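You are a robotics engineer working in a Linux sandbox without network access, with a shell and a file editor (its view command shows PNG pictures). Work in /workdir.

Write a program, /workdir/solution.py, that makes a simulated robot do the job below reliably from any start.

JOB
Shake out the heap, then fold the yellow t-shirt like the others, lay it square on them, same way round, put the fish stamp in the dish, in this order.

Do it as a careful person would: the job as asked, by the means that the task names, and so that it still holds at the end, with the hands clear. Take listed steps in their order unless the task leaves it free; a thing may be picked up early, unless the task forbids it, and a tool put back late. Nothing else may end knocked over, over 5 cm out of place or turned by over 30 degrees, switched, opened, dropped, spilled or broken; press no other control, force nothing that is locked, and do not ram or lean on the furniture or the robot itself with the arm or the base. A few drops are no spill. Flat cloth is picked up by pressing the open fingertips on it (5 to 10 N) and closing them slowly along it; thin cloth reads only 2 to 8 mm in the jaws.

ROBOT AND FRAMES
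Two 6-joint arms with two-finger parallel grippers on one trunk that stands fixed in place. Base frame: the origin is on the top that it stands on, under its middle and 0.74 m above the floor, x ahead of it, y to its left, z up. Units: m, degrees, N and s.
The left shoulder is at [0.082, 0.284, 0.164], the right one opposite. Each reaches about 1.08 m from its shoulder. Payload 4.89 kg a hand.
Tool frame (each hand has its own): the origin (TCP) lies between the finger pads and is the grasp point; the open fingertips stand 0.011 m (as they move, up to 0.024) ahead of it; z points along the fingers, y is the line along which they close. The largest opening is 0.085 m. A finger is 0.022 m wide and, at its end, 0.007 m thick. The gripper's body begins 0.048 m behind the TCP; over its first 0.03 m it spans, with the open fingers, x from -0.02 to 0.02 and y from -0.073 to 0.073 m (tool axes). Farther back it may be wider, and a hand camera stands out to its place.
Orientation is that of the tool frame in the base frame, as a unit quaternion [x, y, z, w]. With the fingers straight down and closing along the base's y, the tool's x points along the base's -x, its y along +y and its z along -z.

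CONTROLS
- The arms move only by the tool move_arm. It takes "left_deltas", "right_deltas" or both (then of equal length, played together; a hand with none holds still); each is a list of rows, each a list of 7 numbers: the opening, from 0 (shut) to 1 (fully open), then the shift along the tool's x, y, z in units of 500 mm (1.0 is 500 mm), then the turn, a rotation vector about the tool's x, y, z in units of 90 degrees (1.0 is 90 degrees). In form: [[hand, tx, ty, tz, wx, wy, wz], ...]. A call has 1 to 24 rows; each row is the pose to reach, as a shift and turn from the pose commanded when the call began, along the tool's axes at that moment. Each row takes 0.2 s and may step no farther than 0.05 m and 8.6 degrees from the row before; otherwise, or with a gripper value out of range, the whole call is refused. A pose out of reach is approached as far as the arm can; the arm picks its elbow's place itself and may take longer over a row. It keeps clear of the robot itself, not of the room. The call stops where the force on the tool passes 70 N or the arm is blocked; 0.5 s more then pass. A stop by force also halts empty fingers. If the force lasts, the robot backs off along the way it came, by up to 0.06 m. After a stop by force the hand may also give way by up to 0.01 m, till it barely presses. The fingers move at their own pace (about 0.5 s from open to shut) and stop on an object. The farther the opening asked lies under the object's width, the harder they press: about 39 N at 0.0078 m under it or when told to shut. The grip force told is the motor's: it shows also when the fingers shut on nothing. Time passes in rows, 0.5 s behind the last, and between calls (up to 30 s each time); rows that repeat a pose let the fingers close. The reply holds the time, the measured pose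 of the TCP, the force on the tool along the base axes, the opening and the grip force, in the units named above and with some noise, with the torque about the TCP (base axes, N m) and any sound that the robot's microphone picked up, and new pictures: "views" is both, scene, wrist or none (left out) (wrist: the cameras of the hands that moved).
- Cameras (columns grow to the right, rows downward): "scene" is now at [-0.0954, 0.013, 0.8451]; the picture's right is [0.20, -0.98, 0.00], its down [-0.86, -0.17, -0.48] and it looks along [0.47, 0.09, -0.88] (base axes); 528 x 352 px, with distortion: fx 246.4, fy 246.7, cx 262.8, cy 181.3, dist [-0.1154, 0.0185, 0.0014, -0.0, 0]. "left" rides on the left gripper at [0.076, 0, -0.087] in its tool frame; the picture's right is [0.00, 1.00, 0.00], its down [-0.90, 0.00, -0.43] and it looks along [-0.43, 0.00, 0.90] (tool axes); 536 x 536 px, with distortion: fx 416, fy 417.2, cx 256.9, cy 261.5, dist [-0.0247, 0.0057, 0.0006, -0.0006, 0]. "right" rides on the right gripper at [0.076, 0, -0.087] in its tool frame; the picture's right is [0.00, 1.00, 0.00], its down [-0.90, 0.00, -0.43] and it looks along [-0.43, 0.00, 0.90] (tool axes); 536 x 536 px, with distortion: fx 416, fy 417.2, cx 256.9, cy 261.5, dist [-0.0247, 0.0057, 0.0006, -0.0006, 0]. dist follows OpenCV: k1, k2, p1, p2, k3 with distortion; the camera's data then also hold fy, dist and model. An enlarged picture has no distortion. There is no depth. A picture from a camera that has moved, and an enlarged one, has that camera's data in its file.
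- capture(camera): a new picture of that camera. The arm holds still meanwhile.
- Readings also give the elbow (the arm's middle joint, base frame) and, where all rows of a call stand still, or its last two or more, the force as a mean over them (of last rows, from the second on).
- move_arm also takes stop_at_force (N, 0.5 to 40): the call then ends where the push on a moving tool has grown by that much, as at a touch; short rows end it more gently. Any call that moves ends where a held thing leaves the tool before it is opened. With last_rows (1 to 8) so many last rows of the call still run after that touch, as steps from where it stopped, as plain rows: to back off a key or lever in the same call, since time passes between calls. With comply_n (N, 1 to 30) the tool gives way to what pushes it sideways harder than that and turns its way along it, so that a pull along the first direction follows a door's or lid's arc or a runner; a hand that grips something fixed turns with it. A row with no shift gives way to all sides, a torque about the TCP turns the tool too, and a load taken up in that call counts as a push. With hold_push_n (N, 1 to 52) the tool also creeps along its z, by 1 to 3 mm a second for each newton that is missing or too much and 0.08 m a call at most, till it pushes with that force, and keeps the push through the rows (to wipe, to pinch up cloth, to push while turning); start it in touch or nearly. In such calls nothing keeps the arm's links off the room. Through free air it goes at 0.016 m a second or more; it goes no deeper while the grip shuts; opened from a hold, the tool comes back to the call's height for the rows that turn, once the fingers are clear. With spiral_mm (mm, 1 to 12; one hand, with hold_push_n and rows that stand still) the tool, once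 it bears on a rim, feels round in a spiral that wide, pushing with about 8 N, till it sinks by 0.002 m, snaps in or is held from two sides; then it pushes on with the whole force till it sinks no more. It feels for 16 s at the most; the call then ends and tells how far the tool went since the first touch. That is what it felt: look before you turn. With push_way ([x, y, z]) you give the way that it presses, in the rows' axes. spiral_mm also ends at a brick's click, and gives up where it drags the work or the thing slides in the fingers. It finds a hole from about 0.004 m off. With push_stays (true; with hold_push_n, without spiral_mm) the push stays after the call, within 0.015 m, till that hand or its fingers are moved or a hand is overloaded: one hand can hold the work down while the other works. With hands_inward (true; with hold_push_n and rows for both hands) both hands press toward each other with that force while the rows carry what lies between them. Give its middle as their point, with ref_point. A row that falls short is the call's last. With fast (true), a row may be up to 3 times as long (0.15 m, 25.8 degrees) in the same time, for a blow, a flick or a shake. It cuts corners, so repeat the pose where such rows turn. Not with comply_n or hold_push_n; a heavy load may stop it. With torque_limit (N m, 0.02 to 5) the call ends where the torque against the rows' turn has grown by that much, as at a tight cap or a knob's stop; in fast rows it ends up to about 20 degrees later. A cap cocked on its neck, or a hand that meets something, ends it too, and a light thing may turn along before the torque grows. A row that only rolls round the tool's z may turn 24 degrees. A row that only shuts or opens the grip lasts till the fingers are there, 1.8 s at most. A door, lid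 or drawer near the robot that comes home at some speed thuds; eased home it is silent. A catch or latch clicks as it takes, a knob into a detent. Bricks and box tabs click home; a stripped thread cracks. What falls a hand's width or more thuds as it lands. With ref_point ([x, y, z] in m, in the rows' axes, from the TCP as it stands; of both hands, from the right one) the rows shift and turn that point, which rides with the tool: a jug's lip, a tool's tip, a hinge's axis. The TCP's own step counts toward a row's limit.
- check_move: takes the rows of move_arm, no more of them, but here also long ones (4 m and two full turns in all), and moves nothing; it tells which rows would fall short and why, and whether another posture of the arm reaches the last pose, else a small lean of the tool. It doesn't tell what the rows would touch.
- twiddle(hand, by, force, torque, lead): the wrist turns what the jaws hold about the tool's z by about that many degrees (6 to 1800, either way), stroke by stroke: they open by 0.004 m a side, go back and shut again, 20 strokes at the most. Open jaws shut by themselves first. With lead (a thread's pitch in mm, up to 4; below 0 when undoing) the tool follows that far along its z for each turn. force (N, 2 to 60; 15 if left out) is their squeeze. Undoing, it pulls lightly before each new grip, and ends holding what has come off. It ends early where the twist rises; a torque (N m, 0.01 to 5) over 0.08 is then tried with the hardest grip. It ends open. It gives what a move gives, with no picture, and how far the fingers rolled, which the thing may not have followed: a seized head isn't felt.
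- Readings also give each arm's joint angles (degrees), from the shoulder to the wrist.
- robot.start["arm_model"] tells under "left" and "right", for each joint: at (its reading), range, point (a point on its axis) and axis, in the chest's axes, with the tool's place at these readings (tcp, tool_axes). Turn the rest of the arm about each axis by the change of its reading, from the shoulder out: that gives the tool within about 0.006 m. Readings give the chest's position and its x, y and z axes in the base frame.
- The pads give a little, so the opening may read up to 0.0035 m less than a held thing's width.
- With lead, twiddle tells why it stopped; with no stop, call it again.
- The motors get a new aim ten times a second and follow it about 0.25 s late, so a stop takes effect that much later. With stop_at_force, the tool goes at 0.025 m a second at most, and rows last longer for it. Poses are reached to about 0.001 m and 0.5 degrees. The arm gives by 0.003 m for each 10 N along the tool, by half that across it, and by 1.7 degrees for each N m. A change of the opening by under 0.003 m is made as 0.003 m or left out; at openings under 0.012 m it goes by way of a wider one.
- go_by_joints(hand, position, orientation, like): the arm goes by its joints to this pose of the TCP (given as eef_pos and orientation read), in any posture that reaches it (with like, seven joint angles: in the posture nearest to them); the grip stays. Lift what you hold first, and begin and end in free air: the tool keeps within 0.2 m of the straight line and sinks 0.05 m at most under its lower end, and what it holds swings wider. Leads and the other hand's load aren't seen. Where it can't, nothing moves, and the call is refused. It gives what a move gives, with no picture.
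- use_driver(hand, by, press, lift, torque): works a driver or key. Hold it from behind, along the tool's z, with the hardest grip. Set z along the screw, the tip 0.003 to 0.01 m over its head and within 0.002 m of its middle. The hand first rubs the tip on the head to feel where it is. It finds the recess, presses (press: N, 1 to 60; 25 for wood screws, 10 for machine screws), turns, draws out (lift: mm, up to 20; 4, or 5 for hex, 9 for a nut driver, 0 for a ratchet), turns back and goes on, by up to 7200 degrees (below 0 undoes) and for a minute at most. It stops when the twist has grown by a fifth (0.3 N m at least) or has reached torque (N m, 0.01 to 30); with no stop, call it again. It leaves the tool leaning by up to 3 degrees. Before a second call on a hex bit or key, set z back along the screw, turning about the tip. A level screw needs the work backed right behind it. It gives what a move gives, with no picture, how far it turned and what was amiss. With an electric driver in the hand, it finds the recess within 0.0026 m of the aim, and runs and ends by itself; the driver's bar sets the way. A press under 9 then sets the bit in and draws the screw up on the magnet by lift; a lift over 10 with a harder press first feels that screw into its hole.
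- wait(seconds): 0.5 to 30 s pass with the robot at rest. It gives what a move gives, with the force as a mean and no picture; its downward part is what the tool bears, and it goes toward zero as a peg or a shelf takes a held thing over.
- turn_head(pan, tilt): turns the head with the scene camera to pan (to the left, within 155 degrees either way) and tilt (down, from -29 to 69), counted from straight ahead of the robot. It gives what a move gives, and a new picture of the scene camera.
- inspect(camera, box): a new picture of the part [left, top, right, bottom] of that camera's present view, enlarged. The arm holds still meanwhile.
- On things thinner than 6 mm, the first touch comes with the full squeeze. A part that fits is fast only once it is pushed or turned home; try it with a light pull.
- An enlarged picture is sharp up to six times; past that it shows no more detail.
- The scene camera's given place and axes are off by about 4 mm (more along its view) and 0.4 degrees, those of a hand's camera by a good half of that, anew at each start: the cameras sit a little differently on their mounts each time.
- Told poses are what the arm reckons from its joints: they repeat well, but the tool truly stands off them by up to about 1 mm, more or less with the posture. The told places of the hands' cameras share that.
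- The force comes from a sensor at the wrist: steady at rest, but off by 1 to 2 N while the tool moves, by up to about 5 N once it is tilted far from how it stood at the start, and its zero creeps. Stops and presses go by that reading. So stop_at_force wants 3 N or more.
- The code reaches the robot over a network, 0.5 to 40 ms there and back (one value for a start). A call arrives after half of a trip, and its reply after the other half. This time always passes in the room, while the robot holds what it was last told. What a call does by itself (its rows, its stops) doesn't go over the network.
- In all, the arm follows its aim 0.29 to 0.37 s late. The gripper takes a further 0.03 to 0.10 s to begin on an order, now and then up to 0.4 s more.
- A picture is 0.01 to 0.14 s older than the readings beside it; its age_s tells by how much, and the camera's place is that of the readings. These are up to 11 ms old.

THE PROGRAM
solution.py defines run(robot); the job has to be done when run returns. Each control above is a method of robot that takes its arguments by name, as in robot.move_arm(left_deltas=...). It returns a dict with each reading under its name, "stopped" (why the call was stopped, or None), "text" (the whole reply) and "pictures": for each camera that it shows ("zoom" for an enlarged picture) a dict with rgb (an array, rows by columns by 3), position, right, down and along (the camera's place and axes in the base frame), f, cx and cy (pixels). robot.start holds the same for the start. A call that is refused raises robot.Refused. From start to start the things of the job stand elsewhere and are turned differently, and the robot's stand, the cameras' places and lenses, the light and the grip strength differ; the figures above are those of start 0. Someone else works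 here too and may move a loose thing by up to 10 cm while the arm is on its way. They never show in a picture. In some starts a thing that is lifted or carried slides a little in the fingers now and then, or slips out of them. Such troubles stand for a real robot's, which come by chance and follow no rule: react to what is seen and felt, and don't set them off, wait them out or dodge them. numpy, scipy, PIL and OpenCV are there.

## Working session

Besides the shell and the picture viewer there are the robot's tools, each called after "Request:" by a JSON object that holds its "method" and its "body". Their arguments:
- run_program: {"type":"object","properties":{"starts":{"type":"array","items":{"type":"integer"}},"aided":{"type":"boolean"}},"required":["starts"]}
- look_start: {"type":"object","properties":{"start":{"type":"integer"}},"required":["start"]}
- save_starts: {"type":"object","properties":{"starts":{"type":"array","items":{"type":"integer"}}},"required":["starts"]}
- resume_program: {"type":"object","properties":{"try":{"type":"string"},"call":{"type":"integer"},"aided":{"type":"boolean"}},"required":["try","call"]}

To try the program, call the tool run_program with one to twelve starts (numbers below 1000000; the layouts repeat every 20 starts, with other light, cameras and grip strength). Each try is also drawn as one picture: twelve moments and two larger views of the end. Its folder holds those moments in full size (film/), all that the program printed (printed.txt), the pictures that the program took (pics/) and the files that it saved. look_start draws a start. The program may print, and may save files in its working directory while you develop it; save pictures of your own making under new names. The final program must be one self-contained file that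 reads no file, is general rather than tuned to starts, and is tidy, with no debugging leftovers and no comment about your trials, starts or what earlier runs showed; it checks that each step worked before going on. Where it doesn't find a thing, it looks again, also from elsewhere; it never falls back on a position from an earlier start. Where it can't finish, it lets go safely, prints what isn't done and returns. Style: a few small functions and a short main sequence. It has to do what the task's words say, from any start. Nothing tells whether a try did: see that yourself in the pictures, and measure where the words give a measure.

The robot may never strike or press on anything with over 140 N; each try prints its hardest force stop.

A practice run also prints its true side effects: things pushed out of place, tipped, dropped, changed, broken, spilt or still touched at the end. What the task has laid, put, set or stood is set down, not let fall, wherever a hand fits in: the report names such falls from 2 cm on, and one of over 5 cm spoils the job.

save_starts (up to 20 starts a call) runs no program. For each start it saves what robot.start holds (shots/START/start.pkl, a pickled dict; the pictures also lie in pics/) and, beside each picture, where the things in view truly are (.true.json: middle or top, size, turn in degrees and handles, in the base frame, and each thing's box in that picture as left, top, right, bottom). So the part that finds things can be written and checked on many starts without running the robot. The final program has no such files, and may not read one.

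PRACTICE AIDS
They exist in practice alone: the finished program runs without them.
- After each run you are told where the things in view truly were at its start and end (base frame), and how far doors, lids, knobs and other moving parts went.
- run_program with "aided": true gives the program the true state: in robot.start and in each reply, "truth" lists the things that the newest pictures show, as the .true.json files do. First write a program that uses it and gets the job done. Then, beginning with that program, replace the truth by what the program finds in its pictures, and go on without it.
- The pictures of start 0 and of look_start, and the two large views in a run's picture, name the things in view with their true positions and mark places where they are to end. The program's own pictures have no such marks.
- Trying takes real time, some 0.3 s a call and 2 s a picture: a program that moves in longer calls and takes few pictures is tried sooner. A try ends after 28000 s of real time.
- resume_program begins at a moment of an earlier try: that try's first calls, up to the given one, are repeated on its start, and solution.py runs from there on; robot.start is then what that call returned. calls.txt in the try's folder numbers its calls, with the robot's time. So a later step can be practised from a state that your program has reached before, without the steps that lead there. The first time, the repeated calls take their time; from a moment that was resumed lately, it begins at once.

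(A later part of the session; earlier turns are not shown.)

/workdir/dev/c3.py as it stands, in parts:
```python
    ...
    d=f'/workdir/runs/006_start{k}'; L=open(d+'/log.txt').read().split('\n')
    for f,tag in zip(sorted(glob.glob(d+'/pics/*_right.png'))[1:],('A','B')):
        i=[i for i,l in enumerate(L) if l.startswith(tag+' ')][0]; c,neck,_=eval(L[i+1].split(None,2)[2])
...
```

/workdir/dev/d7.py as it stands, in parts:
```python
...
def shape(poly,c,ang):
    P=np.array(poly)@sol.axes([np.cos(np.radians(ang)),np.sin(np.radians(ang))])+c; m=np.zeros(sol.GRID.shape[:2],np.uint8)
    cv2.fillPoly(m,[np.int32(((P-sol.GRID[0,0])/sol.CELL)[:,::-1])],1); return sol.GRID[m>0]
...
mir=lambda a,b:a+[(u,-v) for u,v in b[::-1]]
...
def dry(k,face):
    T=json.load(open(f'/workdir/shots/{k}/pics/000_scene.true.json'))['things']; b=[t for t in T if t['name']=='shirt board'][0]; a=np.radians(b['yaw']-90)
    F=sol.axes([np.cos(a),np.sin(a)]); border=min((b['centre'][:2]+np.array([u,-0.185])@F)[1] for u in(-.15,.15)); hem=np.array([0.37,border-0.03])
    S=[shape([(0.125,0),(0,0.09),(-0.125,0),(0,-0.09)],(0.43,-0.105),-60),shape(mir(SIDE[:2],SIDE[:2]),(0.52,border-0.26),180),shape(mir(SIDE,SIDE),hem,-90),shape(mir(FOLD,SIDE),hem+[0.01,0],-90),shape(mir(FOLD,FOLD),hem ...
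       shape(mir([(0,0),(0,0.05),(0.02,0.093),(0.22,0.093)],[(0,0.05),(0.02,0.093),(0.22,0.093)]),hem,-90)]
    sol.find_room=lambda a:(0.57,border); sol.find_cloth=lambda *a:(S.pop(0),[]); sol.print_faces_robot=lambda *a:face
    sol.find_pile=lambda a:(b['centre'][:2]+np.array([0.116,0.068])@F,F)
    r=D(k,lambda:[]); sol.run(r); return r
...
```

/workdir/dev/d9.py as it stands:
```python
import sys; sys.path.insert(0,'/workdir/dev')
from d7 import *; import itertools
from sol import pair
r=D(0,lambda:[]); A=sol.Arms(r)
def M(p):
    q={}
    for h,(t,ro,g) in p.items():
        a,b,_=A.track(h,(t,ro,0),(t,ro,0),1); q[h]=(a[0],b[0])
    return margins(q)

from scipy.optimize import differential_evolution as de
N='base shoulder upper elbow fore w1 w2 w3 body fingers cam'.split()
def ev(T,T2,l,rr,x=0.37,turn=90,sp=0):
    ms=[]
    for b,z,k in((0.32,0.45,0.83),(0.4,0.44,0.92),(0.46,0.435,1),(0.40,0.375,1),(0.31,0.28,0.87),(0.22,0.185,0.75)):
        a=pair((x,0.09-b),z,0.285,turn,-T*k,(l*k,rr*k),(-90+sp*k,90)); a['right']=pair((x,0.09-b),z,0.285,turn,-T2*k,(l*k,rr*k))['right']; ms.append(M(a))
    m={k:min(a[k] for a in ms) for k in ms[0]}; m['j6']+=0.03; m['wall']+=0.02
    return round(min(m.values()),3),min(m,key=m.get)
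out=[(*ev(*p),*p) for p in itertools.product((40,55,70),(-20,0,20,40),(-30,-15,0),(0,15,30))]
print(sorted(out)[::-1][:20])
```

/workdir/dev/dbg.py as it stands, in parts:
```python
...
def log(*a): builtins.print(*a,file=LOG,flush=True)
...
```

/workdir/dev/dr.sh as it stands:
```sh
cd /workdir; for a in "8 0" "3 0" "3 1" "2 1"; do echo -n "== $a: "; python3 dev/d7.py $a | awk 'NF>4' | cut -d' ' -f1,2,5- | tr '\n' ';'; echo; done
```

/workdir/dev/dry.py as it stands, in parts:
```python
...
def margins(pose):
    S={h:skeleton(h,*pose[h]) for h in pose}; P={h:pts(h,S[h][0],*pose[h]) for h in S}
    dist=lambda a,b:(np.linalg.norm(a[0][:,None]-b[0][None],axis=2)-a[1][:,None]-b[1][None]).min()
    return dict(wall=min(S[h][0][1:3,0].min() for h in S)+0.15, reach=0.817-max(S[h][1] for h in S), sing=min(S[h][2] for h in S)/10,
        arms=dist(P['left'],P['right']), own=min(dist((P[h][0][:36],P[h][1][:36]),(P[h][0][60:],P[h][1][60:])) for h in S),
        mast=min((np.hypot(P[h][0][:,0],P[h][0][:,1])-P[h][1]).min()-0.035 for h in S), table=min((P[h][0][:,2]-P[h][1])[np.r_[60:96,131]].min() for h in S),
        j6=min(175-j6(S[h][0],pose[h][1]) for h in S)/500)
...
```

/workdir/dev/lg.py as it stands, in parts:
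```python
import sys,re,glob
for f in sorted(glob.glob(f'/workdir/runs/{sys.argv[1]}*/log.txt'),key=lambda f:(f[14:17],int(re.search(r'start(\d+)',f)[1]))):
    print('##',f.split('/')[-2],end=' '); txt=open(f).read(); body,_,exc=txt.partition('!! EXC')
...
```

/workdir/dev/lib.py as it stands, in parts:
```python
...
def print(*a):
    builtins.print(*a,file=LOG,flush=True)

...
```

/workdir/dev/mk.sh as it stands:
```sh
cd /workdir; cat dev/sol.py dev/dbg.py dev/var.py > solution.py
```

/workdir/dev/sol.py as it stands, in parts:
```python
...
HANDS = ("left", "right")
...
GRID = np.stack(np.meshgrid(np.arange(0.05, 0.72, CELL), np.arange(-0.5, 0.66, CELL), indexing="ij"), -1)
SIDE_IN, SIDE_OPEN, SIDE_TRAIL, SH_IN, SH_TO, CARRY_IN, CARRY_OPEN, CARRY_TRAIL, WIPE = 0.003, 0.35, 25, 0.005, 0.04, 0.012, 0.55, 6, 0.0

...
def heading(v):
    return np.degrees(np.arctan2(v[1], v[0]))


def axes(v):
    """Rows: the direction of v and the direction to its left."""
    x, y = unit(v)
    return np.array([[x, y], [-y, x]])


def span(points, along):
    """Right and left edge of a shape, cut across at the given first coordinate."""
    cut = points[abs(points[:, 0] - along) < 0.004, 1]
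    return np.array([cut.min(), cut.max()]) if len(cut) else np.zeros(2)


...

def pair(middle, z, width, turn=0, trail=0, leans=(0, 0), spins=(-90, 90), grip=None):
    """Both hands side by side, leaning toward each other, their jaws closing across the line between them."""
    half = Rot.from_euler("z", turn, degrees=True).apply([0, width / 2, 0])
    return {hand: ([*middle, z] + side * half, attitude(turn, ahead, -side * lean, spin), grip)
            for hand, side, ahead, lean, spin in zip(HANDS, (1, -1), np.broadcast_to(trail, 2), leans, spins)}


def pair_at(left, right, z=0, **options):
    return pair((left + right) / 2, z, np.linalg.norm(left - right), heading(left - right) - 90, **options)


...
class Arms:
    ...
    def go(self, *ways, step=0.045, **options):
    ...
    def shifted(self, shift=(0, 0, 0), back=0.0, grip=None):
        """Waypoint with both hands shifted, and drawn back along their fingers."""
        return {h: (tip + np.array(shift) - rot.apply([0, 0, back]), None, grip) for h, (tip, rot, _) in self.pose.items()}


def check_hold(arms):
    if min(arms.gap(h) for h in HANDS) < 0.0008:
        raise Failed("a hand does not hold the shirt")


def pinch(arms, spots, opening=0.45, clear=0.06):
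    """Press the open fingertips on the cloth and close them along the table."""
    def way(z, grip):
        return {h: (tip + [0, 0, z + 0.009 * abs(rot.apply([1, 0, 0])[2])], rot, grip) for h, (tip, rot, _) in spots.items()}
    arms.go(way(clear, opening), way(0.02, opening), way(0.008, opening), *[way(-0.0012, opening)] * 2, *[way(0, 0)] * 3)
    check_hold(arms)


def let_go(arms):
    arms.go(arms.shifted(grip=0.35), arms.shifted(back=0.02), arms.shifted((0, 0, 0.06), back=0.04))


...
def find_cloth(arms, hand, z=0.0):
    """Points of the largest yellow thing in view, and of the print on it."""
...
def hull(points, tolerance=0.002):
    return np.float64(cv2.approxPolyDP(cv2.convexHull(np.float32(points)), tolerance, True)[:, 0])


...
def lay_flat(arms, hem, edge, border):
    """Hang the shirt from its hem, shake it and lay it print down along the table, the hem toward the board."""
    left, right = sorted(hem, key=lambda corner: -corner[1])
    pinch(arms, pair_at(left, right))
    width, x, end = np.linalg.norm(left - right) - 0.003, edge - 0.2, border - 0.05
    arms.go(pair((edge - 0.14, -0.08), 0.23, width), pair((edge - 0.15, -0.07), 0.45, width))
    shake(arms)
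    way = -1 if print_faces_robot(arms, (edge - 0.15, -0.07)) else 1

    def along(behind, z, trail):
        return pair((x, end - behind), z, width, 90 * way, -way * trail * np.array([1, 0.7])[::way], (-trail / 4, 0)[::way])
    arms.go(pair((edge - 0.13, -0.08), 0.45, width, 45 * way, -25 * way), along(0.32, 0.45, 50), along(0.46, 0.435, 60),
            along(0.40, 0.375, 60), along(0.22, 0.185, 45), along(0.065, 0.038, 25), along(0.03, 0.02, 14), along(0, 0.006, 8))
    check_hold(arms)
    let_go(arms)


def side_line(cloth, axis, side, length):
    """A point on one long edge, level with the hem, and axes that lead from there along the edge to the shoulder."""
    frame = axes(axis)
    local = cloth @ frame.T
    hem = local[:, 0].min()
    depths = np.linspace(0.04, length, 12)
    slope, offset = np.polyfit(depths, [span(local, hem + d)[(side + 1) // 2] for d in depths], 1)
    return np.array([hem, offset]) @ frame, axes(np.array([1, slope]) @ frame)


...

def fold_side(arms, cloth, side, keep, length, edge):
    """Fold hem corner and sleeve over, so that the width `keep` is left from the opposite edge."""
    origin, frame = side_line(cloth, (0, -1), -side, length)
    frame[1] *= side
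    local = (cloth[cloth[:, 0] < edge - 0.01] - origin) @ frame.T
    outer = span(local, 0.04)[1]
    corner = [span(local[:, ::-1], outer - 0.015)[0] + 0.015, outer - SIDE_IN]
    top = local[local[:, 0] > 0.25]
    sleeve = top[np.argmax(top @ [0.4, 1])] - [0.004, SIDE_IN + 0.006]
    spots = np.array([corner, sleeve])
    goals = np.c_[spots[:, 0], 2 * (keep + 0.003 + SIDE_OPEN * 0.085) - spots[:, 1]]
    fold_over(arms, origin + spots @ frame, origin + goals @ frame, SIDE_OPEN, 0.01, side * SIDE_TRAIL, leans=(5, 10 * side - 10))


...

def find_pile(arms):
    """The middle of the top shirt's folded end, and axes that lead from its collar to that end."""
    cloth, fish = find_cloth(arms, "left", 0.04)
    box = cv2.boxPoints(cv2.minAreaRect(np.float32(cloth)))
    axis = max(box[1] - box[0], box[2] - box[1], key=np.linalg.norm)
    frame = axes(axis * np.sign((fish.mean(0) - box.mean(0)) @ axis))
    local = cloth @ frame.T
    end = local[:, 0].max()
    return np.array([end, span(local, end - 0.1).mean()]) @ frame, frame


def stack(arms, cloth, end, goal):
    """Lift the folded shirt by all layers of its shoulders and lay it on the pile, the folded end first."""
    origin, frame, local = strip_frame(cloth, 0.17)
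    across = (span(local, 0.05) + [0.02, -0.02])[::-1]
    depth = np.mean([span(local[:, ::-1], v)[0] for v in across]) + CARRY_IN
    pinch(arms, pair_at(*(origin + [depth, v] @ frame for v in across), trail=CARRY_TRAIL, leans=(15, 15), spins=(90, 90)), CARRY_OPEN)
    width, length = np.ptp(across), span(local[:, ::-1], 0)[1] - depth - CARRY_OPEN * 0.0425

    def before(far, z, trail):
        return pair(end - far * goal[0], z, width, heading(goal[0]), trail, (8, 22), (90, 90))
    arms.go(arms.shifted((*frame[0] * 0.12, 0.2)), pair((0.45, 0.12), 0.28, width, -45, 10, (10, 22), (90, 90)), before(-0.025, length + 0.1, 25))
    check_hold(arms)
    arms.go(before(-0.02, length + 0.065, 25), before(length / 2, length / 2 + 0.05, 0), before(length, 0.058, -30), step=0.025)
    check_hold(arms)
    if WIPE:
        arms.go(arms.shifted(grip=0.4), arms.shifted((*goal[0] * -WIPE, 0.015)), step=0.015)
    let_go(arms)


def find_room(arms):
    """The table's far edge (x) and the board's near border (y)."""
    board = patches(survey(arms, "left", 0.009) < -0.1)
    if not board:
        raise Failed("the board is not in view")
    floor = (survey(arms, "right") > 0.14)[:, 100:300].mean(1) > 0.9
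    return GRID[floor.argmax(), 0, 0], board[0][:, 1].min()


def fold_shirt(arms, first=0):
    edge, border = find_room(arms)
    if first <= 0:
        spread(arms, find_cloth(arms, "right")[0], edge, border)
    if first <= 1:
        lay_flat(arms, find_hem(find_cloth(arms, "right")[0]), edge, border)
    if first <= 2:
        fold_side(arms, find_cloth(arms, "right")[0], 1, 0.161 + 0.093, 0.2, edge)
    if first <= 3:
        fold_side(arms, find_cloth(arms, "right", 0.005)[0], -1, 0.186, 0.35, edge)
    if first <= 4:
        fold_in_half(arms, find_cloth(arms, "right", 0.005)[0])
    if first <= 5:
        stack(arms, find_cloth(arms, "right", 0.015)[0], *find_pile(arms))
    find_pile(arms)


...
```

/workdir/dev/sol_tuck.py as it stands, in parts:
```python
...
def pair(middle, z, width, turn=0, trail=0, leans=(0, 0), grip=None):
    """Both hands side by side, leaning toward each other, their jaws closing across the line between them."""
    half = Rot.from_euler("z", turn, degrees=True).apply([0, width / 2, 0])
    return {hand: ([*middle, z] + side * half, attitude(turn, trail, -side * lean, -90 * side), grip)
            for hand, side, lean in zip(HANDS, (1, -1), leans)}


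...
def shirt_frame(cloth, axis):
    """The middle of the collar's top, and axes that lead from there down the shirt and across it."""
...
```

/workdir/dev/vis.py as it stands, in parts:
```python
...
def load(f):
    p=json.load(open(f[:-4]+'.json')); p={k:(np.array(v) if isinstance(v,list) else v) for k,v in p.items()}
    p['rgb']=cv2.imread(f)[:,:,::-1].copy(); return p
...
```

View /workdir/runs/010_start7/film.png

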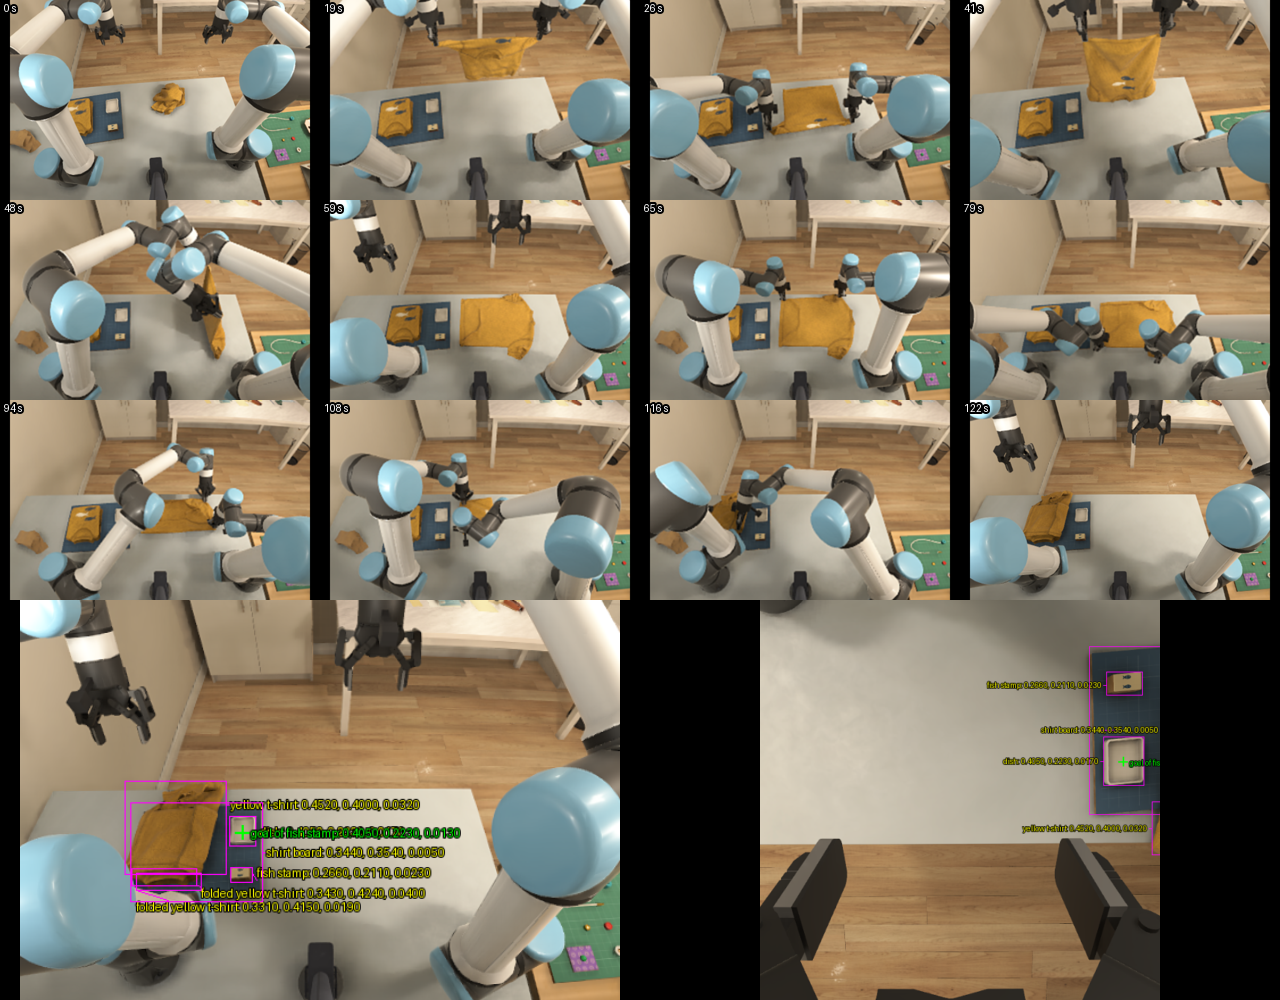

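```bash
cd /workdir && python3 - <<'E'
s=open('dev/d9.py').read()
s=s[:s.index('from scipy.optimize')]
open('dev/d9h.py','w').write(s)
E
cat > /tmp/s1.py <<'E'
exec(open('/workdir/dev/d9h.py').read())
PIL=[]
for k in range(20):
    T=json.load(open(f'/workdir/shots/{k}/pics/000_scene.true.json'))['things']; b=[t for t in T if t['name']=='shirt board'][0]; a=np.radians(b['yaw']-90)
    F=sol.axes([np.cos(a),np.sin(a)]); PIL.append((b['centre'][:2]+np.array([0.116-0.195,0.068])@F,b['yaw']-89))
print([(p.round(3).tolist(),y) for p,y in PIL])
def M0(p): return margins({h:(t-ro.apply([0,0,sol.FINGER]),ro) for h,(t,ro,g) in p.items()})
P=[min(PIL,key=lambda p:p[0][0]),max(PIL,key=lambda p:p[1]),min(PIL,key=lambda p:p[1])]
for tl in(-30,-20,-10,0):
  for tr in (-20,0,20):
    out=[]
    for l,rr,sp in itertools.product((-10,0,10,20,30,45),(10,25,40),(-90,90)):
        ms=[M0(pair(c,0.058,0.15,y,(tl,tr),(l,rr),(sp,90))) for c,y in P]
        m={k:min(a[k] for a in ms) for k in ms[0]}; m['j6']+=0.03; m['wall']+=0.02
        out.append((round(min(m.values()),3),min(m,key=m.get),l,rr,sp))
    print(tl,tr,sorted(out)[::-1][:4])
E
python3 /tmp/s1.py | sed 's/np.float64//g'
```

```text
[([0.287, 0.413], 1.0), ([0.269, 0.416], 5.0), ([0.255, 0.423], 7.0), ([0.285, 0.454], -17.0), ([0.268, 0.423], -1.0), ([0.297, 0.442], -3.0), ([0.297, 0.436], -6.0), ([0.259, 0.415], 6.0), ([0.322, 0.432], 0.0), ([0.304, 0.451], -7.0), ([0.274, 0.41], 2.0), ([0.266, 0.406], 4.0), ([0.281, 0.405], 11.0), ([0.288, 0.422], -2.0), ([0.256, 0.42], -6.0), ([0.274, 0.43], 7.0), ([0.286, 0.445], -3.0), ([0.286, 0.456], -10.0), ([0.271, 0.449], -13.0), ([0.258, 0.4], 9.0)]
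-30 -20 [((0.033), 'arms', -10, 25, 90), ((0.033), 'arms', -10, 25, -90), ((0.031), 'arms', -10, 40, 90), ((0.031), 'arms', -10, 40, -90)]
-30 0 [((0.006), 'arms', -10, 40, 90), ((0.006), 'arms', -10, 40, -90), ((0.003), 'arms', -10, 25, 90), ((0.003), 'arms', -10, 25, -90)]
-30 20 [((-0.04), 'arms', -10, 40, 90), ((-0.04), 'arms', -10, 40, -90), ((-0.051), 'arms', 0, 40, 90), ((-0.051), 'arms', 0, 40, -90)]
-20 -20 [((0.023), 'arms', -10, 25, 90), ((0.023), 'arms', -10, 25, -90), ((0.019), 'arms', -10, 40, 90), ((0.019), 'arms', -10, 40, -90)]
-20 0 [((-0.007), 'arms', -10, 40, 90), ((-0.007), 'arms', -10, 40, -90), ((-0.007), 'arms', -10, 25, 90), ((-0.007), 'arms', -10, 25, -90)]
-20 20 [((-0.051), 'arms', -10, 40, 90), ((-0.051), 'arms', -10, 40, -90), ((-0.052), 'arms', -10, 25, 90), ((-0.052), 'arms', -10, 25, -90)]
-10 -20 [((0.012), 'arms', -10, 10, -90), ((0.011), 'arms', -10, 10, 90), ((0.009), 'arms', -10, 25, 90), ((0.009), 'arms', -10, 25, -90)]
-10 0 [((-0.02), 'arms', -10, 25, 90), ((-0.02), 'arms', -10, 25, -90), ((-0.023), 'arms', -10, 40, 90), ((-0.023), 'arms', -10, 40, -90)]
-10 20 [((-0.057), 'arms', -10, 25, 90), ((-0.057), 'arms', -10, 25, -90), ((-0.06), 'arms', -10, 10, 90), ((-0.06), 'arms', -10, 10, -90)]
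0 -20 [((-0.02), 'mast', -10, 25, 90), ((-0.02), 'mast', -10, 25, -90), ((-0.02), 'mast', -10, 10, 90), ((-0.02), 'mast', -10, 10, -90)]
0 0 [((-0.033), 'arms', -10, 25, 90), ((-0.033), 'arms', -10, 25, -90), ((-0.036), 'arms', 20, 10, 90), ((-0.036), 'arms', 20, 10, -90)]
0 20 [((-0.064), 'arms', 45, 40, 90), ((-0.064), 'arms', 45, 40, -90), ((-0.064), 'arms', -10, 10, 90), ((-0.064), 'arms', -10, 10, -90)]
```

```bash
cd /workdir && cat > dev/f1.py <<'E'
"""fold edge against the middle of spot and goal"""
from c4 import *; import re
for d in sorted(glob.glob(f'/workdir/runs/{sys.argv[1]}_*'),key=lambda d:int(d.split('start')[1])):
    L=[l for l in open(d+'/log.txt') if 'fold_side' in l and '|' in l]; fs=[f for f in sorted(glob.glob(d+'/pics/*_right.png')) if '/000_' not in f]
    xy=lambda l:np.array([eval(x) for x in re.findall(r'\|(\[.*?\])',l)])
    for i,side in enumerate((1,-1)):
        if len(fs)<5+i or len(L)<3*i+2: continue
        a,b=xy(L[3*i]),xy(L[3*i+1]); b[:,0]+=side*0.024*np.sin(np.radians(25)); c=find_cloth(fs[4+i],'r',0.005)[0][:,::-1]; c0=find_cloth(fs[3+i],'r',0.002)[0][:,::-1]
        top=c[:,0].max(); e=[span(c,top-u)[(side+1)//2] for u in(0.02,0.12,0.22,0.32,0.38)]; mid=(a+b)[:,0]/2
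        print(d[-2:],side,'hem out',round(side*(e[0]-mid[0]),3),'sleeve out',round(side*(e[3]-mid[1]),3),'edges',side*(np.array(e)-e[0]),'other edge moved',round(span(c,top-.1)[(1-side)//2]-span(c0,top-.1)[(1-side)//2],3))
E
cd dev && python3 f1.py 010
```

```text
t0 1 hem out 0.003 sleeve out 0.008 edges [0.    0.006 0.006 0.012 0.008] other edge moved 0.01
t0 -1 hem out -0.009 sleeve out -0.013 edges [-0.    -0.    -0.008 -0.016 -0.018] other edge moved -0.004
t1 1 hem out -0.001 sleeve out 0.021 edges [0.    0.008 0.01  0.03  0.008] other edge moved 0.006
t1 -1 hem out -0.009 sleeve out -0.008 edges [-0.    -0.008 -0.018 -0.03  -0.036] other edge moved -0.002
t2 1 hem out 0.001 sleeve out 0.02 edges [ 0.     0.    -0.004  0.012 -0.018] other edge moved 0.008
t3 1 hem out 0.001 sleeve out 0.029 edges [ 0.     0.     0.002  0.026 -0.006] other edge moved 0.006
t3 -1 hem out -0.003 sleeve out -0.007 edges [-0.    -0.008 -0.02  -0.034 -0.042] other edge moved -0.008
t4 1 hem out -0.001 sleeve out 0.007 edges [ 0.     0.004  0.     0.008 -0.006] other edge moved 0.006
t4 -1 hem out -0.007 sleeve out -0.01 edges [-0.     0.002 -0.002 -0.008 -0.006] other edge moved 0.0
t5 1 hem out -0.002 sleeve out 0.014 edges [0.    0.004 0.008 0.024 0.   ] other edge moved 0.012
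t5 -1 hem out 0.001 sleeve out -0.009 edges [-0.    -0.008 -0.024 -0.032 -0.034] other edge moved -0.012
t7 1 hem out -0.003 sleeve out 0.018 edges [0.    0.006 0.01  0.014 0.012] other edge moved 0.0
t7 -1 hem out -0.004 sleeve out -0.007 edges [-0.    -0.002 -0.006 -0.014 -0.018] other edge moved 0.002
```

```bash
cd /workdir && python3 - <<'E'
s=open('dev/sol.py').read()
def rep(a,b):
    global s
    assert a in s,a
    s=s.replace(a,b)
a=s.index('def side_line'); b=s.index('def find_pile')
s=s[:a]+'''def shirt_frame(cloth, shift=0.0):
    """The middle between the collar's tips, axes from there to the other end, and the cloth in them."""
    tips = [cloth[np.argmax(cloth @ [slant, -1])] for slant in (-0.25, 0.25)]
    origin, y = np.mean(tips, axis=0), cloth[:, 1].max() - 0.06
    near, far = span(cloth[:, ::-1], y)
    frame = axes([near + shift if shift else (near + far) / 2, y] - origin)
    return origin, frame, (cloth - origin) @ frame.T


def fold_over(arms, spots, goals, opening):
    """Pinch two spots and carry them over in an arc to their goals."""
    pinch(arms, spots, opening)

    def way(done, rise):
        return {h: (a + done * (b - a) + [0, 0, rise * np.linalg.norm(b - a) / 2], first * (first.inv() * last) ** done, None)
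                for h, (a, first, _), (b, last, _) in zip(HANDS, spots.values(), goals.values())}
    arms.go(way(0.18, 0.55), way(0.5, 0.85), way(0.82, 0.55), way(1, 0), step=0.03)
    check_hold(arms)
    let_go(arms)


def fold_side(arms, cloth, side, half, edge):
    """Fold hem corner and sleeve over: the far ones (side 1) or the near ones (side -1)."""
    origin, frame, _ = shirt_frame(cloth, half)
    frame[1] *= -side
    local = (cloth[cloth[:, 0] < edge] - origin) @ frame.T
    outer = span(local, local[:, 0].max() - 0.04)[1]
    corner = [span(local[:, ::-1], outer - 0.015)[1] - 0.017, outer - SIDE_IN]
    top = local[local[:, 0] < 0.18]
    sleeve = top[np.argmax(top @ [-0.3, 1])] + [0.004, -SIDE_IN - 0.003]
    spots = np.array([corner, sleeve])
    goals = np.c_[spots[:, 0], [0.19, 0.212] - spots[:, 1]]
    leans = (5, 10 * side - 10)
    fold_over(arms, pair_at(*(origin + spots @ frame), leans=leans),
              pair_at(*(origin + goals @ frame), 0.01, trail=side * SIDE_TRAIL, leans=leans), SIDE_OPEN)


def fold_in_half(arms, cloth):
    """Bring the hem up to just under the shoulders."""
    origin, frame, local = shirt_frame(cloth)
    across = span(local, local[:, 0].max() - 0.03) + [0.018, -0.018]
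    spots = np.c_[[span(local[:, ::-1], v)[1] - SH_IN for v in across], across]
    goals = np.c_[[SH_TO] * 2, across - across.mean()]
    fold_over(arms, pair_at(*(origin + spots @ frame), leans=(5, 12)),
              pair_at(*(origin + goals @ frame), 0.015, trail=-10, leans=(15, 0)), 0.4)


'''+s[b:]
a=s.index('def stack'); b=s.index('def find_room')
s=s[:a]+'''def stack(arms, cloth, end, goal):
    """Lift the folded shirt by all layers of its shoulders and turn it over onto the pile, the folded end first."""
    origin, frame, local = shirt_frame(cloth)
    across = span(local, 0.05) + [0.02, -0.02]
    pinch(arms, pair_at(*(origin + [CARRY_IN, v] @ frame for v in across), trail=CARRY_TRAIL, leans=(15, 0)), CARRY_OPEN)
    width, length = np.ptp(across), span(local[:, ::-1], 0)[1] - CARRY_IN - CARRY_OPEN * 0.0425

    def before(far, z, trail):
        return pair(end - far * goal[0], z, width, heading(goal[0]), trail, (0, 22))
    arms.go(arms.shifted((*frame[0] * 0.06, 0.12)), arms.shifted((*frame[0] * 0.16, 0.23)),
            pair((0.45, 0.1), 0.3, width, -45, 0, (10, 15)), before(-0.025, length + 0.1, 25))
    check_hold(arms)
    arms.go(before(-0.02, length + 0.065, 25), before(length / 2, length / 2 + 0.05, 0), before(length, 0.058, -30), step=0.025)
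    check_hold(arms)
    if WIPE:
        arms.go(arms.shifted(grip=0.4), arms.shifted((*goal[0] * -WIPE, 0.015)), step=0.015)
    let_go(arms)


'''+s[b:]
rep("edge - 0.2, border - 0.05","edge - 0.222, border - 0.05")
rep("1, 0.161 + 0.093, 0.2, edge)","1, 0.16, edge)")
rep("-1, 0.186, 0.35, edge)","-1, 0.16, edge)")
rep("*[way(-0.0012, opening)] * 2, *[way(0, 0)] * 3)","*[way(-0.0015, opening)] * 2,\n            *[way(-0.0012, opening * part) for part in (0.7, 0.4, 0, 0, 0)])")
rep("0.003, 0.35, 25, 0.005, 0.04, 0.012, 0.55, 6, 0.0","0.007, 0.35, 25, 0.007, 0.045, 0.035, 0.55, 0, 0.0")
open('dev/sol.py','w').write(s)
s=open('dev/d7.py').read()
rep("hem=np.array([0.37,","hem=np.array([0.348,")
rep("shape(mir([(0,0),(0,0.05),(0.02,0.093),(0.22,0.093)],[(0,0.05),(0.02,0.093),(0.22,0.093)]),hem,-90)","shape(mir([(0.21,0.093)]+FOLD[1:],[(0.21,0.093)]+FOLD[1:]),hem,-90)")
open('dev/d7.py','w').write(s)
E
sh dev/dr.sh
```

```text
== 8 0: 12 lay_flat j6 0.032@17;14 let_go wall 0.025@3;15 pinch wall 0.030@0;18 pinch wall 0.027@2;21 pinch arms 0.025@11 j6 0.030@14;22 fold_over arms 0.028@14 j6 0.033@0;23 let_go arms -0.003@3;24 pinch arms 0.013@0;25 stack wall 0.031@5;
== 3 0: 12 lay_flat j6 0.022@17;14 let_go wall 0.028@3;15 pinch wall 0.034@0;18 pinch wall 0.018@3;21 pinch arms 0.032@11;22 fold_over wall 0.034@10 arms 0.007@14;23 let_go reach 0.023@3 arms -0.011@3;24 pinch arms -0.001@0;25 stack wall 0.033@6 arms 0.016@2;
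== 3 1: 13 lay_flat j6 0.030@11;14 let_go j6 0.030@3;18 pinch wall 0.018@3;21 pinch arms 0.032@11;22 fold_over wall 0.034@10 arms 0.007@14;23 let_go reach 0.023@3 arms -0.011@3;24 pinch arms -0.001@0;25 stack wall 0.033@6 arms 0.016@2;
== 2 1: 13 lay_flat j6 0.026@11;14 let_go j6 0.025@3;18 pinch wall 0.023@2;21 pinch arms 0.028@11 j6 0.032@14;22 fold_over arms 0.021@14;23 let_go arms -0.007@3;24 pinch arms 0.008@0;25 stack wall 0.032@5 arms 0.030@2;
```

```bash
cd /workdir && cat > /tmp/s2.py <<'E'
exec(open('/workdir/dev/d9h.py').read())
for name,cs,zs in(('collar',[(0.345,-0.285),(0.36,-0.285)],(0,0.07)),('hem',[(0.345,0.14),(0.36,0.1)],(0,0.06))):
  for tl,tr in((0,0),(-10,0),(-10,-10),(10,10),(0,10)):
    out=[]
    for l,rr,sp in itertools.product((0,10,20,25,30,35),(-10,-5,0,10,20),(-90,90)):
        ms=[M(pair(c,z,0.135,-90,(tl,tr),(l,rr),(sp,90))) for c in cs for z in zs]
        m={k:min(a[k] for a in ms) for k in ms[0]}; m['j6']+=0.03; m['wall']+=0.02; m['reach']+=0.03
        out.append((round(min(m.values()),3),min(m,key=m.get),l,rr,sp))
    print(name,tl,tr,sorted(out)[::-1][:5])
E
python3 /tmp/s2.py | sed 's/np.float64//g'
```

```text
collar 0 0 [((0.054), 'table', 25, 10, -90), ((0.053), 'reach', 35, 10, 90), ((0.05), 'own', 35, 20, 90), ((0.05), 'own', 30, 20, 90), ((0.05), 'own', 25, 20, 90)]
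collar -10 0 [((0.05), 'own', 20, 20, 90), ((0.05), 'own', 20, 20, -90), ((0.046), 'arms', 10, 20, -90), ((0.042), 'arms', 20, 10, -90), ((0.039), 'reach', 25, 20, 90)]
collar -10 -10 [((0.04), 'arms', 20, 20, -90), ((0.039), 'reach', 25, 20, 90), ((0.039), 'reach', 25, 20, -90), ((0.038), 'arms', 25, -10, -90), ((0.033), 'arms', 25, -5, -90)]
collar 10 10 [((0.059), 'own', 35, 0, 90), ((0.054), 'arms', 35, -5, 90), ((0.052), 'table', 25, 0, -90), ((0.052), 'table', 25, -5, -90), ((0.052), 'table', 25, -10, -90)]
collar 0 10 [((0.054), 'table', 25, 0, -90), ((0.054), 'arms', 30, 0, 90), ((0.053), 'reach', 35, 0, 90), ((0.053), 'reach', 35, -5, 90), ((0.052), 'own', 35, 10, 90)]
hem 0 0 [((0.074), 'arms', 25, 10, 90), ((0.069), 'table', 30, 10, 90), ((0.063), 'table', 35, 10, 90), ((0.063), 'table', 35, 0, 90), ((0.063), 'mast', 30, 20, 90)]
hem -10 0 [((0.072), 'table', 25, 10, 90), ((0.067), 'table', 30, 10, 90), ((0.065), 'arms', 30, 0, 90), ((0.063), 'table', 20, 20, -90), ((0.063), 'table', 20, 10, -90)]
hem -10 -10 [((0.072), 'table', 25, 10, 90), ((0.067), 'table', 30, 10, 90), ((0.063), 'table', 20, 10, -90), ((0.063), 'arms', 30, 0, 90), ((0.062), 'table', 35, 10, 90)]
hem 10 10 [((0.068), 'mast', 25, 10, 90), ((0.067), 'table', 30, 10, 90), ((0.063), 'arms', 30, 0, 90), ((0.062), 'table', 35, 0, 90), ((0.062), 'table', 35, -5, 90)]
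hem 0 10 [((0.068), 'mast', 30, 10, 90), ((0.068), 'mast', 25, 10, 90), ((0.065), 'arms', 30, 0, 90), ((0.063), 'table', 35, 0, 90), ((0.063), 'table', 35, -5, 90)]
```

```bash
cd /workdir && cat > dev/ed.py <<'E'
import sys
class Ed:
    def __init__(s,f='/workdir/dev/sol.py'): s.f=f; s.s=open(f).read()
    def __call__(s,a,b):
        assert a in s.s,a
        s.s=s.s.replace(a,b); open(s.f,'w').write(s.s)
    def cut(s,a,b,new):
        i=s.s.index(a); j=s.s.index(b,i) if b else len(s.s); s.s=s.s[:i]+new+s.s[j:]; open(s.f,'w').write(s.s)
E
cd dev; python3 - <<'E'
from ed import *; rep=Ed()
rep("leans=(5, 12)","leans=(8, 18)")
rep("trail=-10, leans=(15, 0)","trail=(-10, 0), leans=(20, 16)")
rep("leans=(15, 0))","leans=(16, 16))")
rep("spins=(-90, 90), ","")
rep('''-side * lean, spin), grip)
            for hand, side, ahead, lean, spin in zip(HANDS, (1, -1), np.broadcast_to(trail, 2), leans, spins)}''','''-side * lean, -90 * side), grip)
            for hand, side, ahead, lean in zip(HANDS, (1, -1), np.broadcast_to(trail, 2), leans)}''')
E
sh dr.sh; cat > var.py <<'E'
def vary(v):
    P={}
    P["CARRY_IN"],P["CARRY_OPEN"]=[(0.035,0.55),(0.028,0.6),(0.04,0.75),(0.045,0.45)][v%4]
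    P["WIPE"]=[0,0.025][v//4%2]
    P["SH_TO"]=[0.045,0.035,0.055][v%3]
    return P
E
sh mk.sh
```

```text
== 8 0: 12 lay_flat j6 0.032@17;14 let_go wall 0.025@3;15 pinch wall 0.030@0;18 pinch wall 0.027@2;21 pinch j6 0.029@15;22 pinch j6 0.029@0;23 fold_over wall 0.028@14 j6 0.032@0;24 let_go wall 0.025@3;25 pinch wall 0.029@0;26 stack wall 0.026@5;
== 3 0: 12 lay_flat j6 0.022@17;14 let_go wall 0.028@3;15 pinch wall 0.034@0;18 pinch wall 0.018@3;23 fold_over wall 0.026@14;24 let_go wall 0.030@3 reach 0.010@3;25 pinch wall 0.033@0;26 stack wall 0.025@5;
== 3 1: 13 lay_flat j6 0.030@11;14 let_go j6 0.030@3;18 pinch wall 0.018@3;23 fold_over wall 0.026@14;24 let_go wall 0.030@3 reach 0.010@3;25 pinch wall 0.033@0;26 stack wall 0.025@5;
== 2 1: 13 lay_flat j6 0.026@11;14 let_go j6 0.025@3;18 pinch wall 0.023@2;21 pinch j6 0.031@15;22 pinch j6 0.031@0;23 fold_over wall 0.027@14 j6 0.034@0;24 let_go wall 0.026@3 reach 0.028@3;25 pinch wall 0.030@0;26 stack wall 0.026@5;
```

Request:
{"method": "run_program", "body": {"starts": [0,1,2,3,4,5,6,7], "aided": true}}

```text
start 0: the program ran to its end; ended at 160 s after 49 calls; force stops 0; side effects: none; picture: runs/011_start0/film.png
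truly, at the start (base frame, m): yellow t-shirt middle [0.433, -0.096, 0.032], its own corners (two of the hem, then the upper outer ends) [[0.354, -0.1, 0.001], [0.426, -0.091, 0.001], [0.482, -0.194, 0.001], [0.378, -0.019, 0.001]], the middle of its top edge [0.517, -0.118, 0.005], 21% lying open; fish stamp middle [0.276, 0.21, 0.023], turned 90.0 degrees; dish top [0.416, 0.21, 0.013], turned 90.0 degrees; folded yellow t-shirt middle [0.371, 0.415, 0.04], turned 91.0 degrees; folded yellow t-shirt middle [0.361, 0.411, 0.019], turned 89.0 degrees; dish middle [0.416, 0.21, 0.017], turned 90.0 degrees; shirt board middle [0.366, 0.345, 0.005], turned 90.0 degrees
truly, at the end (base frame, m): yellow t-shirt middle [0.429, 0.431, 0.06], its own corners (two of the hem, then the upper outer ends) [[0.401, 0.311, 0.055], [0.363, 0.455, 0.078], [0.407, 0.472, 0.073], [0.569, 0.377, 0.006]], the middle of its top edge [0.41, 0.52, 0.072], 31% lying open; fish stamp middle [0.276, 0.21, 0.023], turned 90.0 degrees; dish top [0.416, 0.21, 0.013], turned 90.0 degrees; folded yellow t-shirt middle [0.371, 0.415, 0.04], turned 91.0 degrees; folded yellow t-shirt middle [0.361, 0.411, 0.019], turned 89.0 degrees; shirt board middle [0.366, 0.345, 0.005], turned 90.0 degrees; dish middle [0.416, 0.21, 0.017], turned 90.0 degrees
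solution.py:320: RuntimeWarning: Mean of empty slice.
  frame = axes(axis * np.sign((fish.mean(0) - box.mean(0)) @ axis))
  ret = um.true_divide(

start 1: the program ran to its end; ended at 26 s after 10 calls; force stops 0; side effects: st tee is still touched; picture: runs/011_start1/film.png
truly, at the start (base frame, m): yellow t-shirt middle [0.433, -0.096, 0.032], its own corners (two of the hem, then the upper outer ends) [[0.354, -0.1, 0.001], [0.426, -0.091, 0.001], [0.482, -0.194, 0.001], [0.378, -0.019, 0.001]], the middle of its top edge [0.517, -0.118, 0.005], 21% lying open; fish stamp middle [0.272, 0.213, 0.023], turned 94.0 degrees; dish top [0.412, 0.222, 0.013], turned 94.0 degrees; dish middle [0.412, 0.222, 0.017], turned 94.0 degrees; folded yellow t-shirt middle [0.353, 0.423, 0.04], turned 95.0 degrees; shirt board middle [0.353, 0.354, 0.005], turned 94.0 degrees; folded yellow t-shirt middle [0.341, 0.416, 0.019], turned 93.0 degrees
truly, at the end (base frame, m): yellow t-shirt middle [0.548, 0.103, 0.15], its own corners (two of the hem, then the upper outer ends) [[0.611, 0.137, 0.094], [0.572, 0.121, -0.025], [0.523, 0.029, 0.006], [0.554, 0.122, 0.365]], the middle of its top edge [0.591, 0.067, 0.14], 12% lying open; fish stamp middle [0.272, 0.213, 0.023], turned 94.0 degrees; dish top [0.412, 0.222, 0.013], turned 94.0 degrees; dish middle [0.412, 0.222, 0.017], turned 94.0 degrees

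start 2: the program ran to its end; ended at 163 s after 50 calls; force stops 0; side effects: none; picture: runs/011_start2/film.png
truly, at the start (base frame, m): yellow t-shirt middle [0.427, -0.114, 0.032], its own corners (two of the hem, then the upper outer ends) [[0.506, -0.11, 0.001], [0.434, -0.119, 0.001], [0.378, -0.016, 0.001], [0.482, -0.191, 0.001]], the middle of its top edge [0.343, -0.092, 0.005], 20% lying open; fish stamp middle [0.265, 0.221, 0.023], turned 96.0 degrees; dish top [0.404, 0.235, 0.013], turned 96.0 degrees; dish middle [0.404, 0.235, 0.017], turned 96.0 degrees; shirt board middle [0.341, 0.364, 0.005], turned 96.0 degrees
truly, at the end (base frame, m): yellow t-shirt middle [0.368, 0.409, 0.063], its own corners (two of the hem, then the upper outer ends) [[0.283, 0.405, 0.063], [0.261, 0.458, 0.067], [0.332, 0.455, 0.064], [0.34, 0.363, 0.064]], the middle of its top edge [0.303, 0.329, 0.04], 30% lying open; fish stamp middle [0.265, 0.221, 0.023], turned 96.0 degrees; dish top [0.404, 0.235, 0.013], turned 96.0 degrees; folded yellow t-shirt middle [0.339, 0.434, 0.04], turned 97.0 degrees; folded yellow t-shirt middle [0.327, 0.425, 0.019], turned 94.0 degrees; shirt board middle [0.341, 0.364, 0.005], turned 96.0 degrees; dish middle [0.404, 0.235, 0.017], turned 96.0 degrees

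start 3: the program ran to its end; ended at 166 s after 50 calls; force stops 0; side effects: none; picture: runs/011_start3/film.png
truly, at the start (base frame, m): yellow t-shirt middle [0.427, -0.114, 0.032], its own corners (two of the hem, then the upper outer ends) [[0.506, -0.11, 0.001], [0.434, -0.119, 0.001], [0.378, -0.016, 0.001], [0.482, -0.191, 0.001]], the middle of its top edge [0.343, -0.092, 0.005], 20% lying open; fish stamp middle [0.211, 0.265, 0.023], turned 72.0 degrees; dish top [0.344, 0.221, 0.013], turned 72.0 degrees; dish middle [0.344, 0.221, 0.017], turned 72.0 degrees; folded yellow t-shirt middle [0.365, 0.43, 0.04], turned 73.0 degrees; shirt board middle [0.339, 0.365, 0.005], turned 72.0 degrees; folded yellow t-shirt middle [0.356, 0.428, 0.019], turned 70.0 degrees
truly, at the end (base frame, m): yellow t-shirt middle [0.42, 0.495, 0.051], its own corners (two of the hem, then the upper outer ends) [[0.369, 0.368, 0.086], [0.368, 0.495, 0.079], [0.389, 0.511, 0.063], [0.429, 0.503, 0.082]], the middle of its top edge [0.409, 0.579, 0.036], 26% lying open; fish stamp middle [0.211, 0.265, 0.023], turned 72.0 degrees; dish top [0.344, 0.221, 0.013], turned 72.0 degrees; folded yellow t-shirt middle [0.363, 0.422, 0.04], turned 74.0 degrees; folded yellow t-shirt middle [0.355, 0.427, 0.019], turned 71.0 degrees; shirt board middle [0.339, 0.365, 0.005], turned 72.0 degrees; dish middle [0.344, 0.221, 0.017], turned 72.0 degrees

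start 4: the program ran to its end; ended at 155 s after 50 calls; force stops 0; side effects: none; picture: runs/011_start4/film.png
truly, at the start (base frame, m): yellow t-shirt middle [0.433, -0.096, 0.032], its own corners (two of the hem, then the upper outer ends) [[0.354, -0.1, 0.001], [0.426, -0.091, 0.001], [0.482, -0.194, 0.001], [0.378, -0.019, 0.001]], the middle of its top edge [0.517, -0.118, 0.005], 21% lying open; fish stamp middle [0.25, 0.221, 0.023], turned 88.0 degrees; dish top [0.39, 0.215, 0.013], turned 88.0 degrees; folded yellow t-shirt middle [0.353, 0.422, 0.04], turned 89.0 degrees; folded yellow t-shirt middle [0.343, 0.42, 0.019], turned 86.0 degrees; shirt board middle [0.345, 0.352, 0.005], turned 88.0 degrees; dish middle [0.39, 0.215, 0.017], turned 88.0 degrees
truly, at the end (base frame, m): yellow t-shirt middle [0.426, 0.435, 0.056], its own corners (two of the hem, then the upper outer ends) [[0.374, 0.329, 0.08], [0.351, 0.488, 0.08], [0.433, 0.444, 0.075], [0.538, 0.395, 0.018]], the middle of its top edge [0.44, 0.537, 0.06], 34% lying open; fish stamp middle [0.25, 0.221, 0.023], turned 88.0 degrees; dish top [0.39, 0.215, 0.013], turned 88.0 degrees; folded yellow t-shirt middle [0.353, 0.422, 0.04], turned 89.0 degrees; folded yellow t-shirt middle [0.343, 0.42, 0.019], turned 86.0 degrees; shirt board middle [0.345, 0.352, 0.005], turned 88.0 degrees; dish middle [0.39, 0.215, 0.017], turned 88.0 degrees
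solution.py:320: RuntimeWarning: Mean of empty slice.
  frame = axes(axis * np.sign((fish.mean(0) - box.mean(0)) @ axis))
  ret = um.true_divide(

start 5: the program ran to its end; ended at 170 s after 50 calls; force stops 0; side effects: none; picture: runs/011_start5/film.png
truly, at the start (base frame, m): yellow t-shirt middle [0.433, -0.096, 0.032], its own corners (two of the hem, then the upper outer ends) [[0.354, -0.1, 0.001], [0.426, -0.091, 0.001], [0.482, -0.194, 0.001], [0.378, -0.019, 0.001]], the middle of its top edge [0.517, -0.118, 0.005], 21% lying open; fish stamp middle [0.272, 0.241, 0.023], turned 86.0 degrees; dish top [0.412, 0.231, 0.013], turned 86.0 degrees; folded yellow t-shirt middle [0.381, 0.438, 0.04], turned 87.0 degrees; folded yellow t-shirt middle [0.371, 0.438, 0.019], turned 85.0 degrees; shirt board middle [0.371, 0.369, 0.005], turned 86.0 degrees; dish middle [0.412, 0.231, 0.017], turned 86.0 degrees
truly, at the end (base frame, m): yellow t-shirt middle [0.434, 0.472, 0.055], its own corners (two of the hem, then the upper outer ends) [[0.351, 0.39, 0.075], [0.307, 0.455, 0.075], [0.393, 0.507, 0.064], [0.584, 0.46, -0.037]], the middle of its top edge [0.409, 0.558, 0.051], 40% lying open; fish stamp middle [0.272, 0.241, 0.023], turned 86.0 degrees; dish top [0.412, 0.231, 0.013], turned 86.0 degrees; folded yellow t-shirt middle [0.381, 0.438, 0.04], turned 87.0 degrees; folded yellow t-shirt middle [0.371, 0.438, 0.019], turned 85.0 degrees; shirt board middle [0.371, 0.369, 0.005], turned 86.0 degrees; dish middle [0.412, 0.231, 0.017], turned 86.0 degrees
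solution.py:320: RuntimeWarning: Mean of empty slice.
  frame = axes(axis * np.sign((fish.mean(0) - box.mean(0)) @ axis))
  ret = um.true_divide(

start 6: the program ran to its end; ended at 162 s after 51 calls; force stops 0; side effects: none; picture: runs/011_start6/film.png
truly, at the start (base frame, m): yellow t-shirt middle [0.427, -0.114, 0.032], its own corners (two of the hem, then the upper outer ends) [[0.506, -0.11, 0.001], [0.434, -0.119, 0.001], [0.378, -0.016, 0.001], [0.482, -0.191, 0.001]], the middle of its top edge [0.343, -0.092, 0.005], 20% lying open; fish stamp middle [0.261, 0.236, 0.023], turned 83.0 degrees; dish top [0.4, 0.219, 0.013], turned 83.0 degrees; dish middle [0.4, 0.219, 0.017], turned 83.0 degrees; shirt board middle [0.367, 0.359, 0.005], turned 83.0 degrees; folded yellow t-shirt middle [0.381, 0.427, 0.04], turned 84.0 degrees
truly, at the end (base frame, m): yellow t-shirt middle [0.398, 0.432, 0.065], its own corners (two of the hem, then the upper outer ends) [[0.292, 0.416, 0.064], [0.299, 0.473, 0.061], [0.381, 0.492, 0.063], [0.401, 0.446, 0.06]], the middle of its top edge [0.306, 0.427, 0.06], 28% lying open; fish stamp middle [0.261, 0.236, 0.023], turned 83.0 degrees; dish top [0.399, 0.219, 0.013], turned 83.0 degrees; folded yellow t-shirt middle [0.38, 0.427, 0.04], turned 84.0 degrees; folded yellow t-shirt middle [0.37, 0.43, 0.019], turned 81.0 degrees; shirt board middle [0.367, 0.359, 0.005], turned 83.0 degrees; dish middle [0.399, 0.219, 0.017], turned 83.0 degrees

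start 7: the program ran to its end; ended at 160 s after 51 calls; force stops 0; side effects: none; picture: runs/011_start7/film.png
truly, at the start (base frame, m): yellow t-shirt middle [0.427, -0.114, 0.032], its own corners (two of the hem, then the upper outer ends) [[0.506, -0.11, 0.001], [0.434, -0.119, 0.001], [0.378, -0.016, 0.001], [0.482, -0.191, 0.001]], the middle of its top edge [0.343, -0.092, 0.005], 20% lying open; fish stamp middle [0.266, 0.211, 0.023], turned 95.0 degrees; dish top [0.405, 0.223, 0.013], turned 95.0 degrees; dish middle [0.405, 0.223, 0.017], turned 95.0 degrees; shirt board middle [0.344, 0.354, 0.005], turned 95.0 degrees
truly, at the end (base frame, m): yellow t-shirt middle [0.408, 0.443, 0.055], its own corners (two of the hem, then the upper outer ends) [[0.376, 0.299, 0.052], [0.322, 0.469, 0.071], [0.397, 0.472, 0.084], [0.581, 0.396, 0.01]], the middle of its top edge [0.401, 0.548, 0.075], 40% lying open; fish stamp middle [0.266, 0.211, 0.023], turned 95.0 degrees; dish top [0.405, 0.223, 0.013], turned 95.0 degrees; folded yellow t-shirt middle [0.343, 0.424, 0.04], turned 96.0 degrees; folded yellow t-shirt middle [0.331, 0.415, 0.019], turned 94.0 degrees; shirt board middle [0.344, 0.354, 0.005], turned 95.0 degrees; dish middle [0.405, 0.223, 0.017], turned 95.0 degrees
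solution.py:320: RuntimeWarning: Mean of empty slice.
  frame = axes(axis * np.sign((fish.mean(0) - box.mean(0)) @ axis))
  ret = um.true_divide(
```

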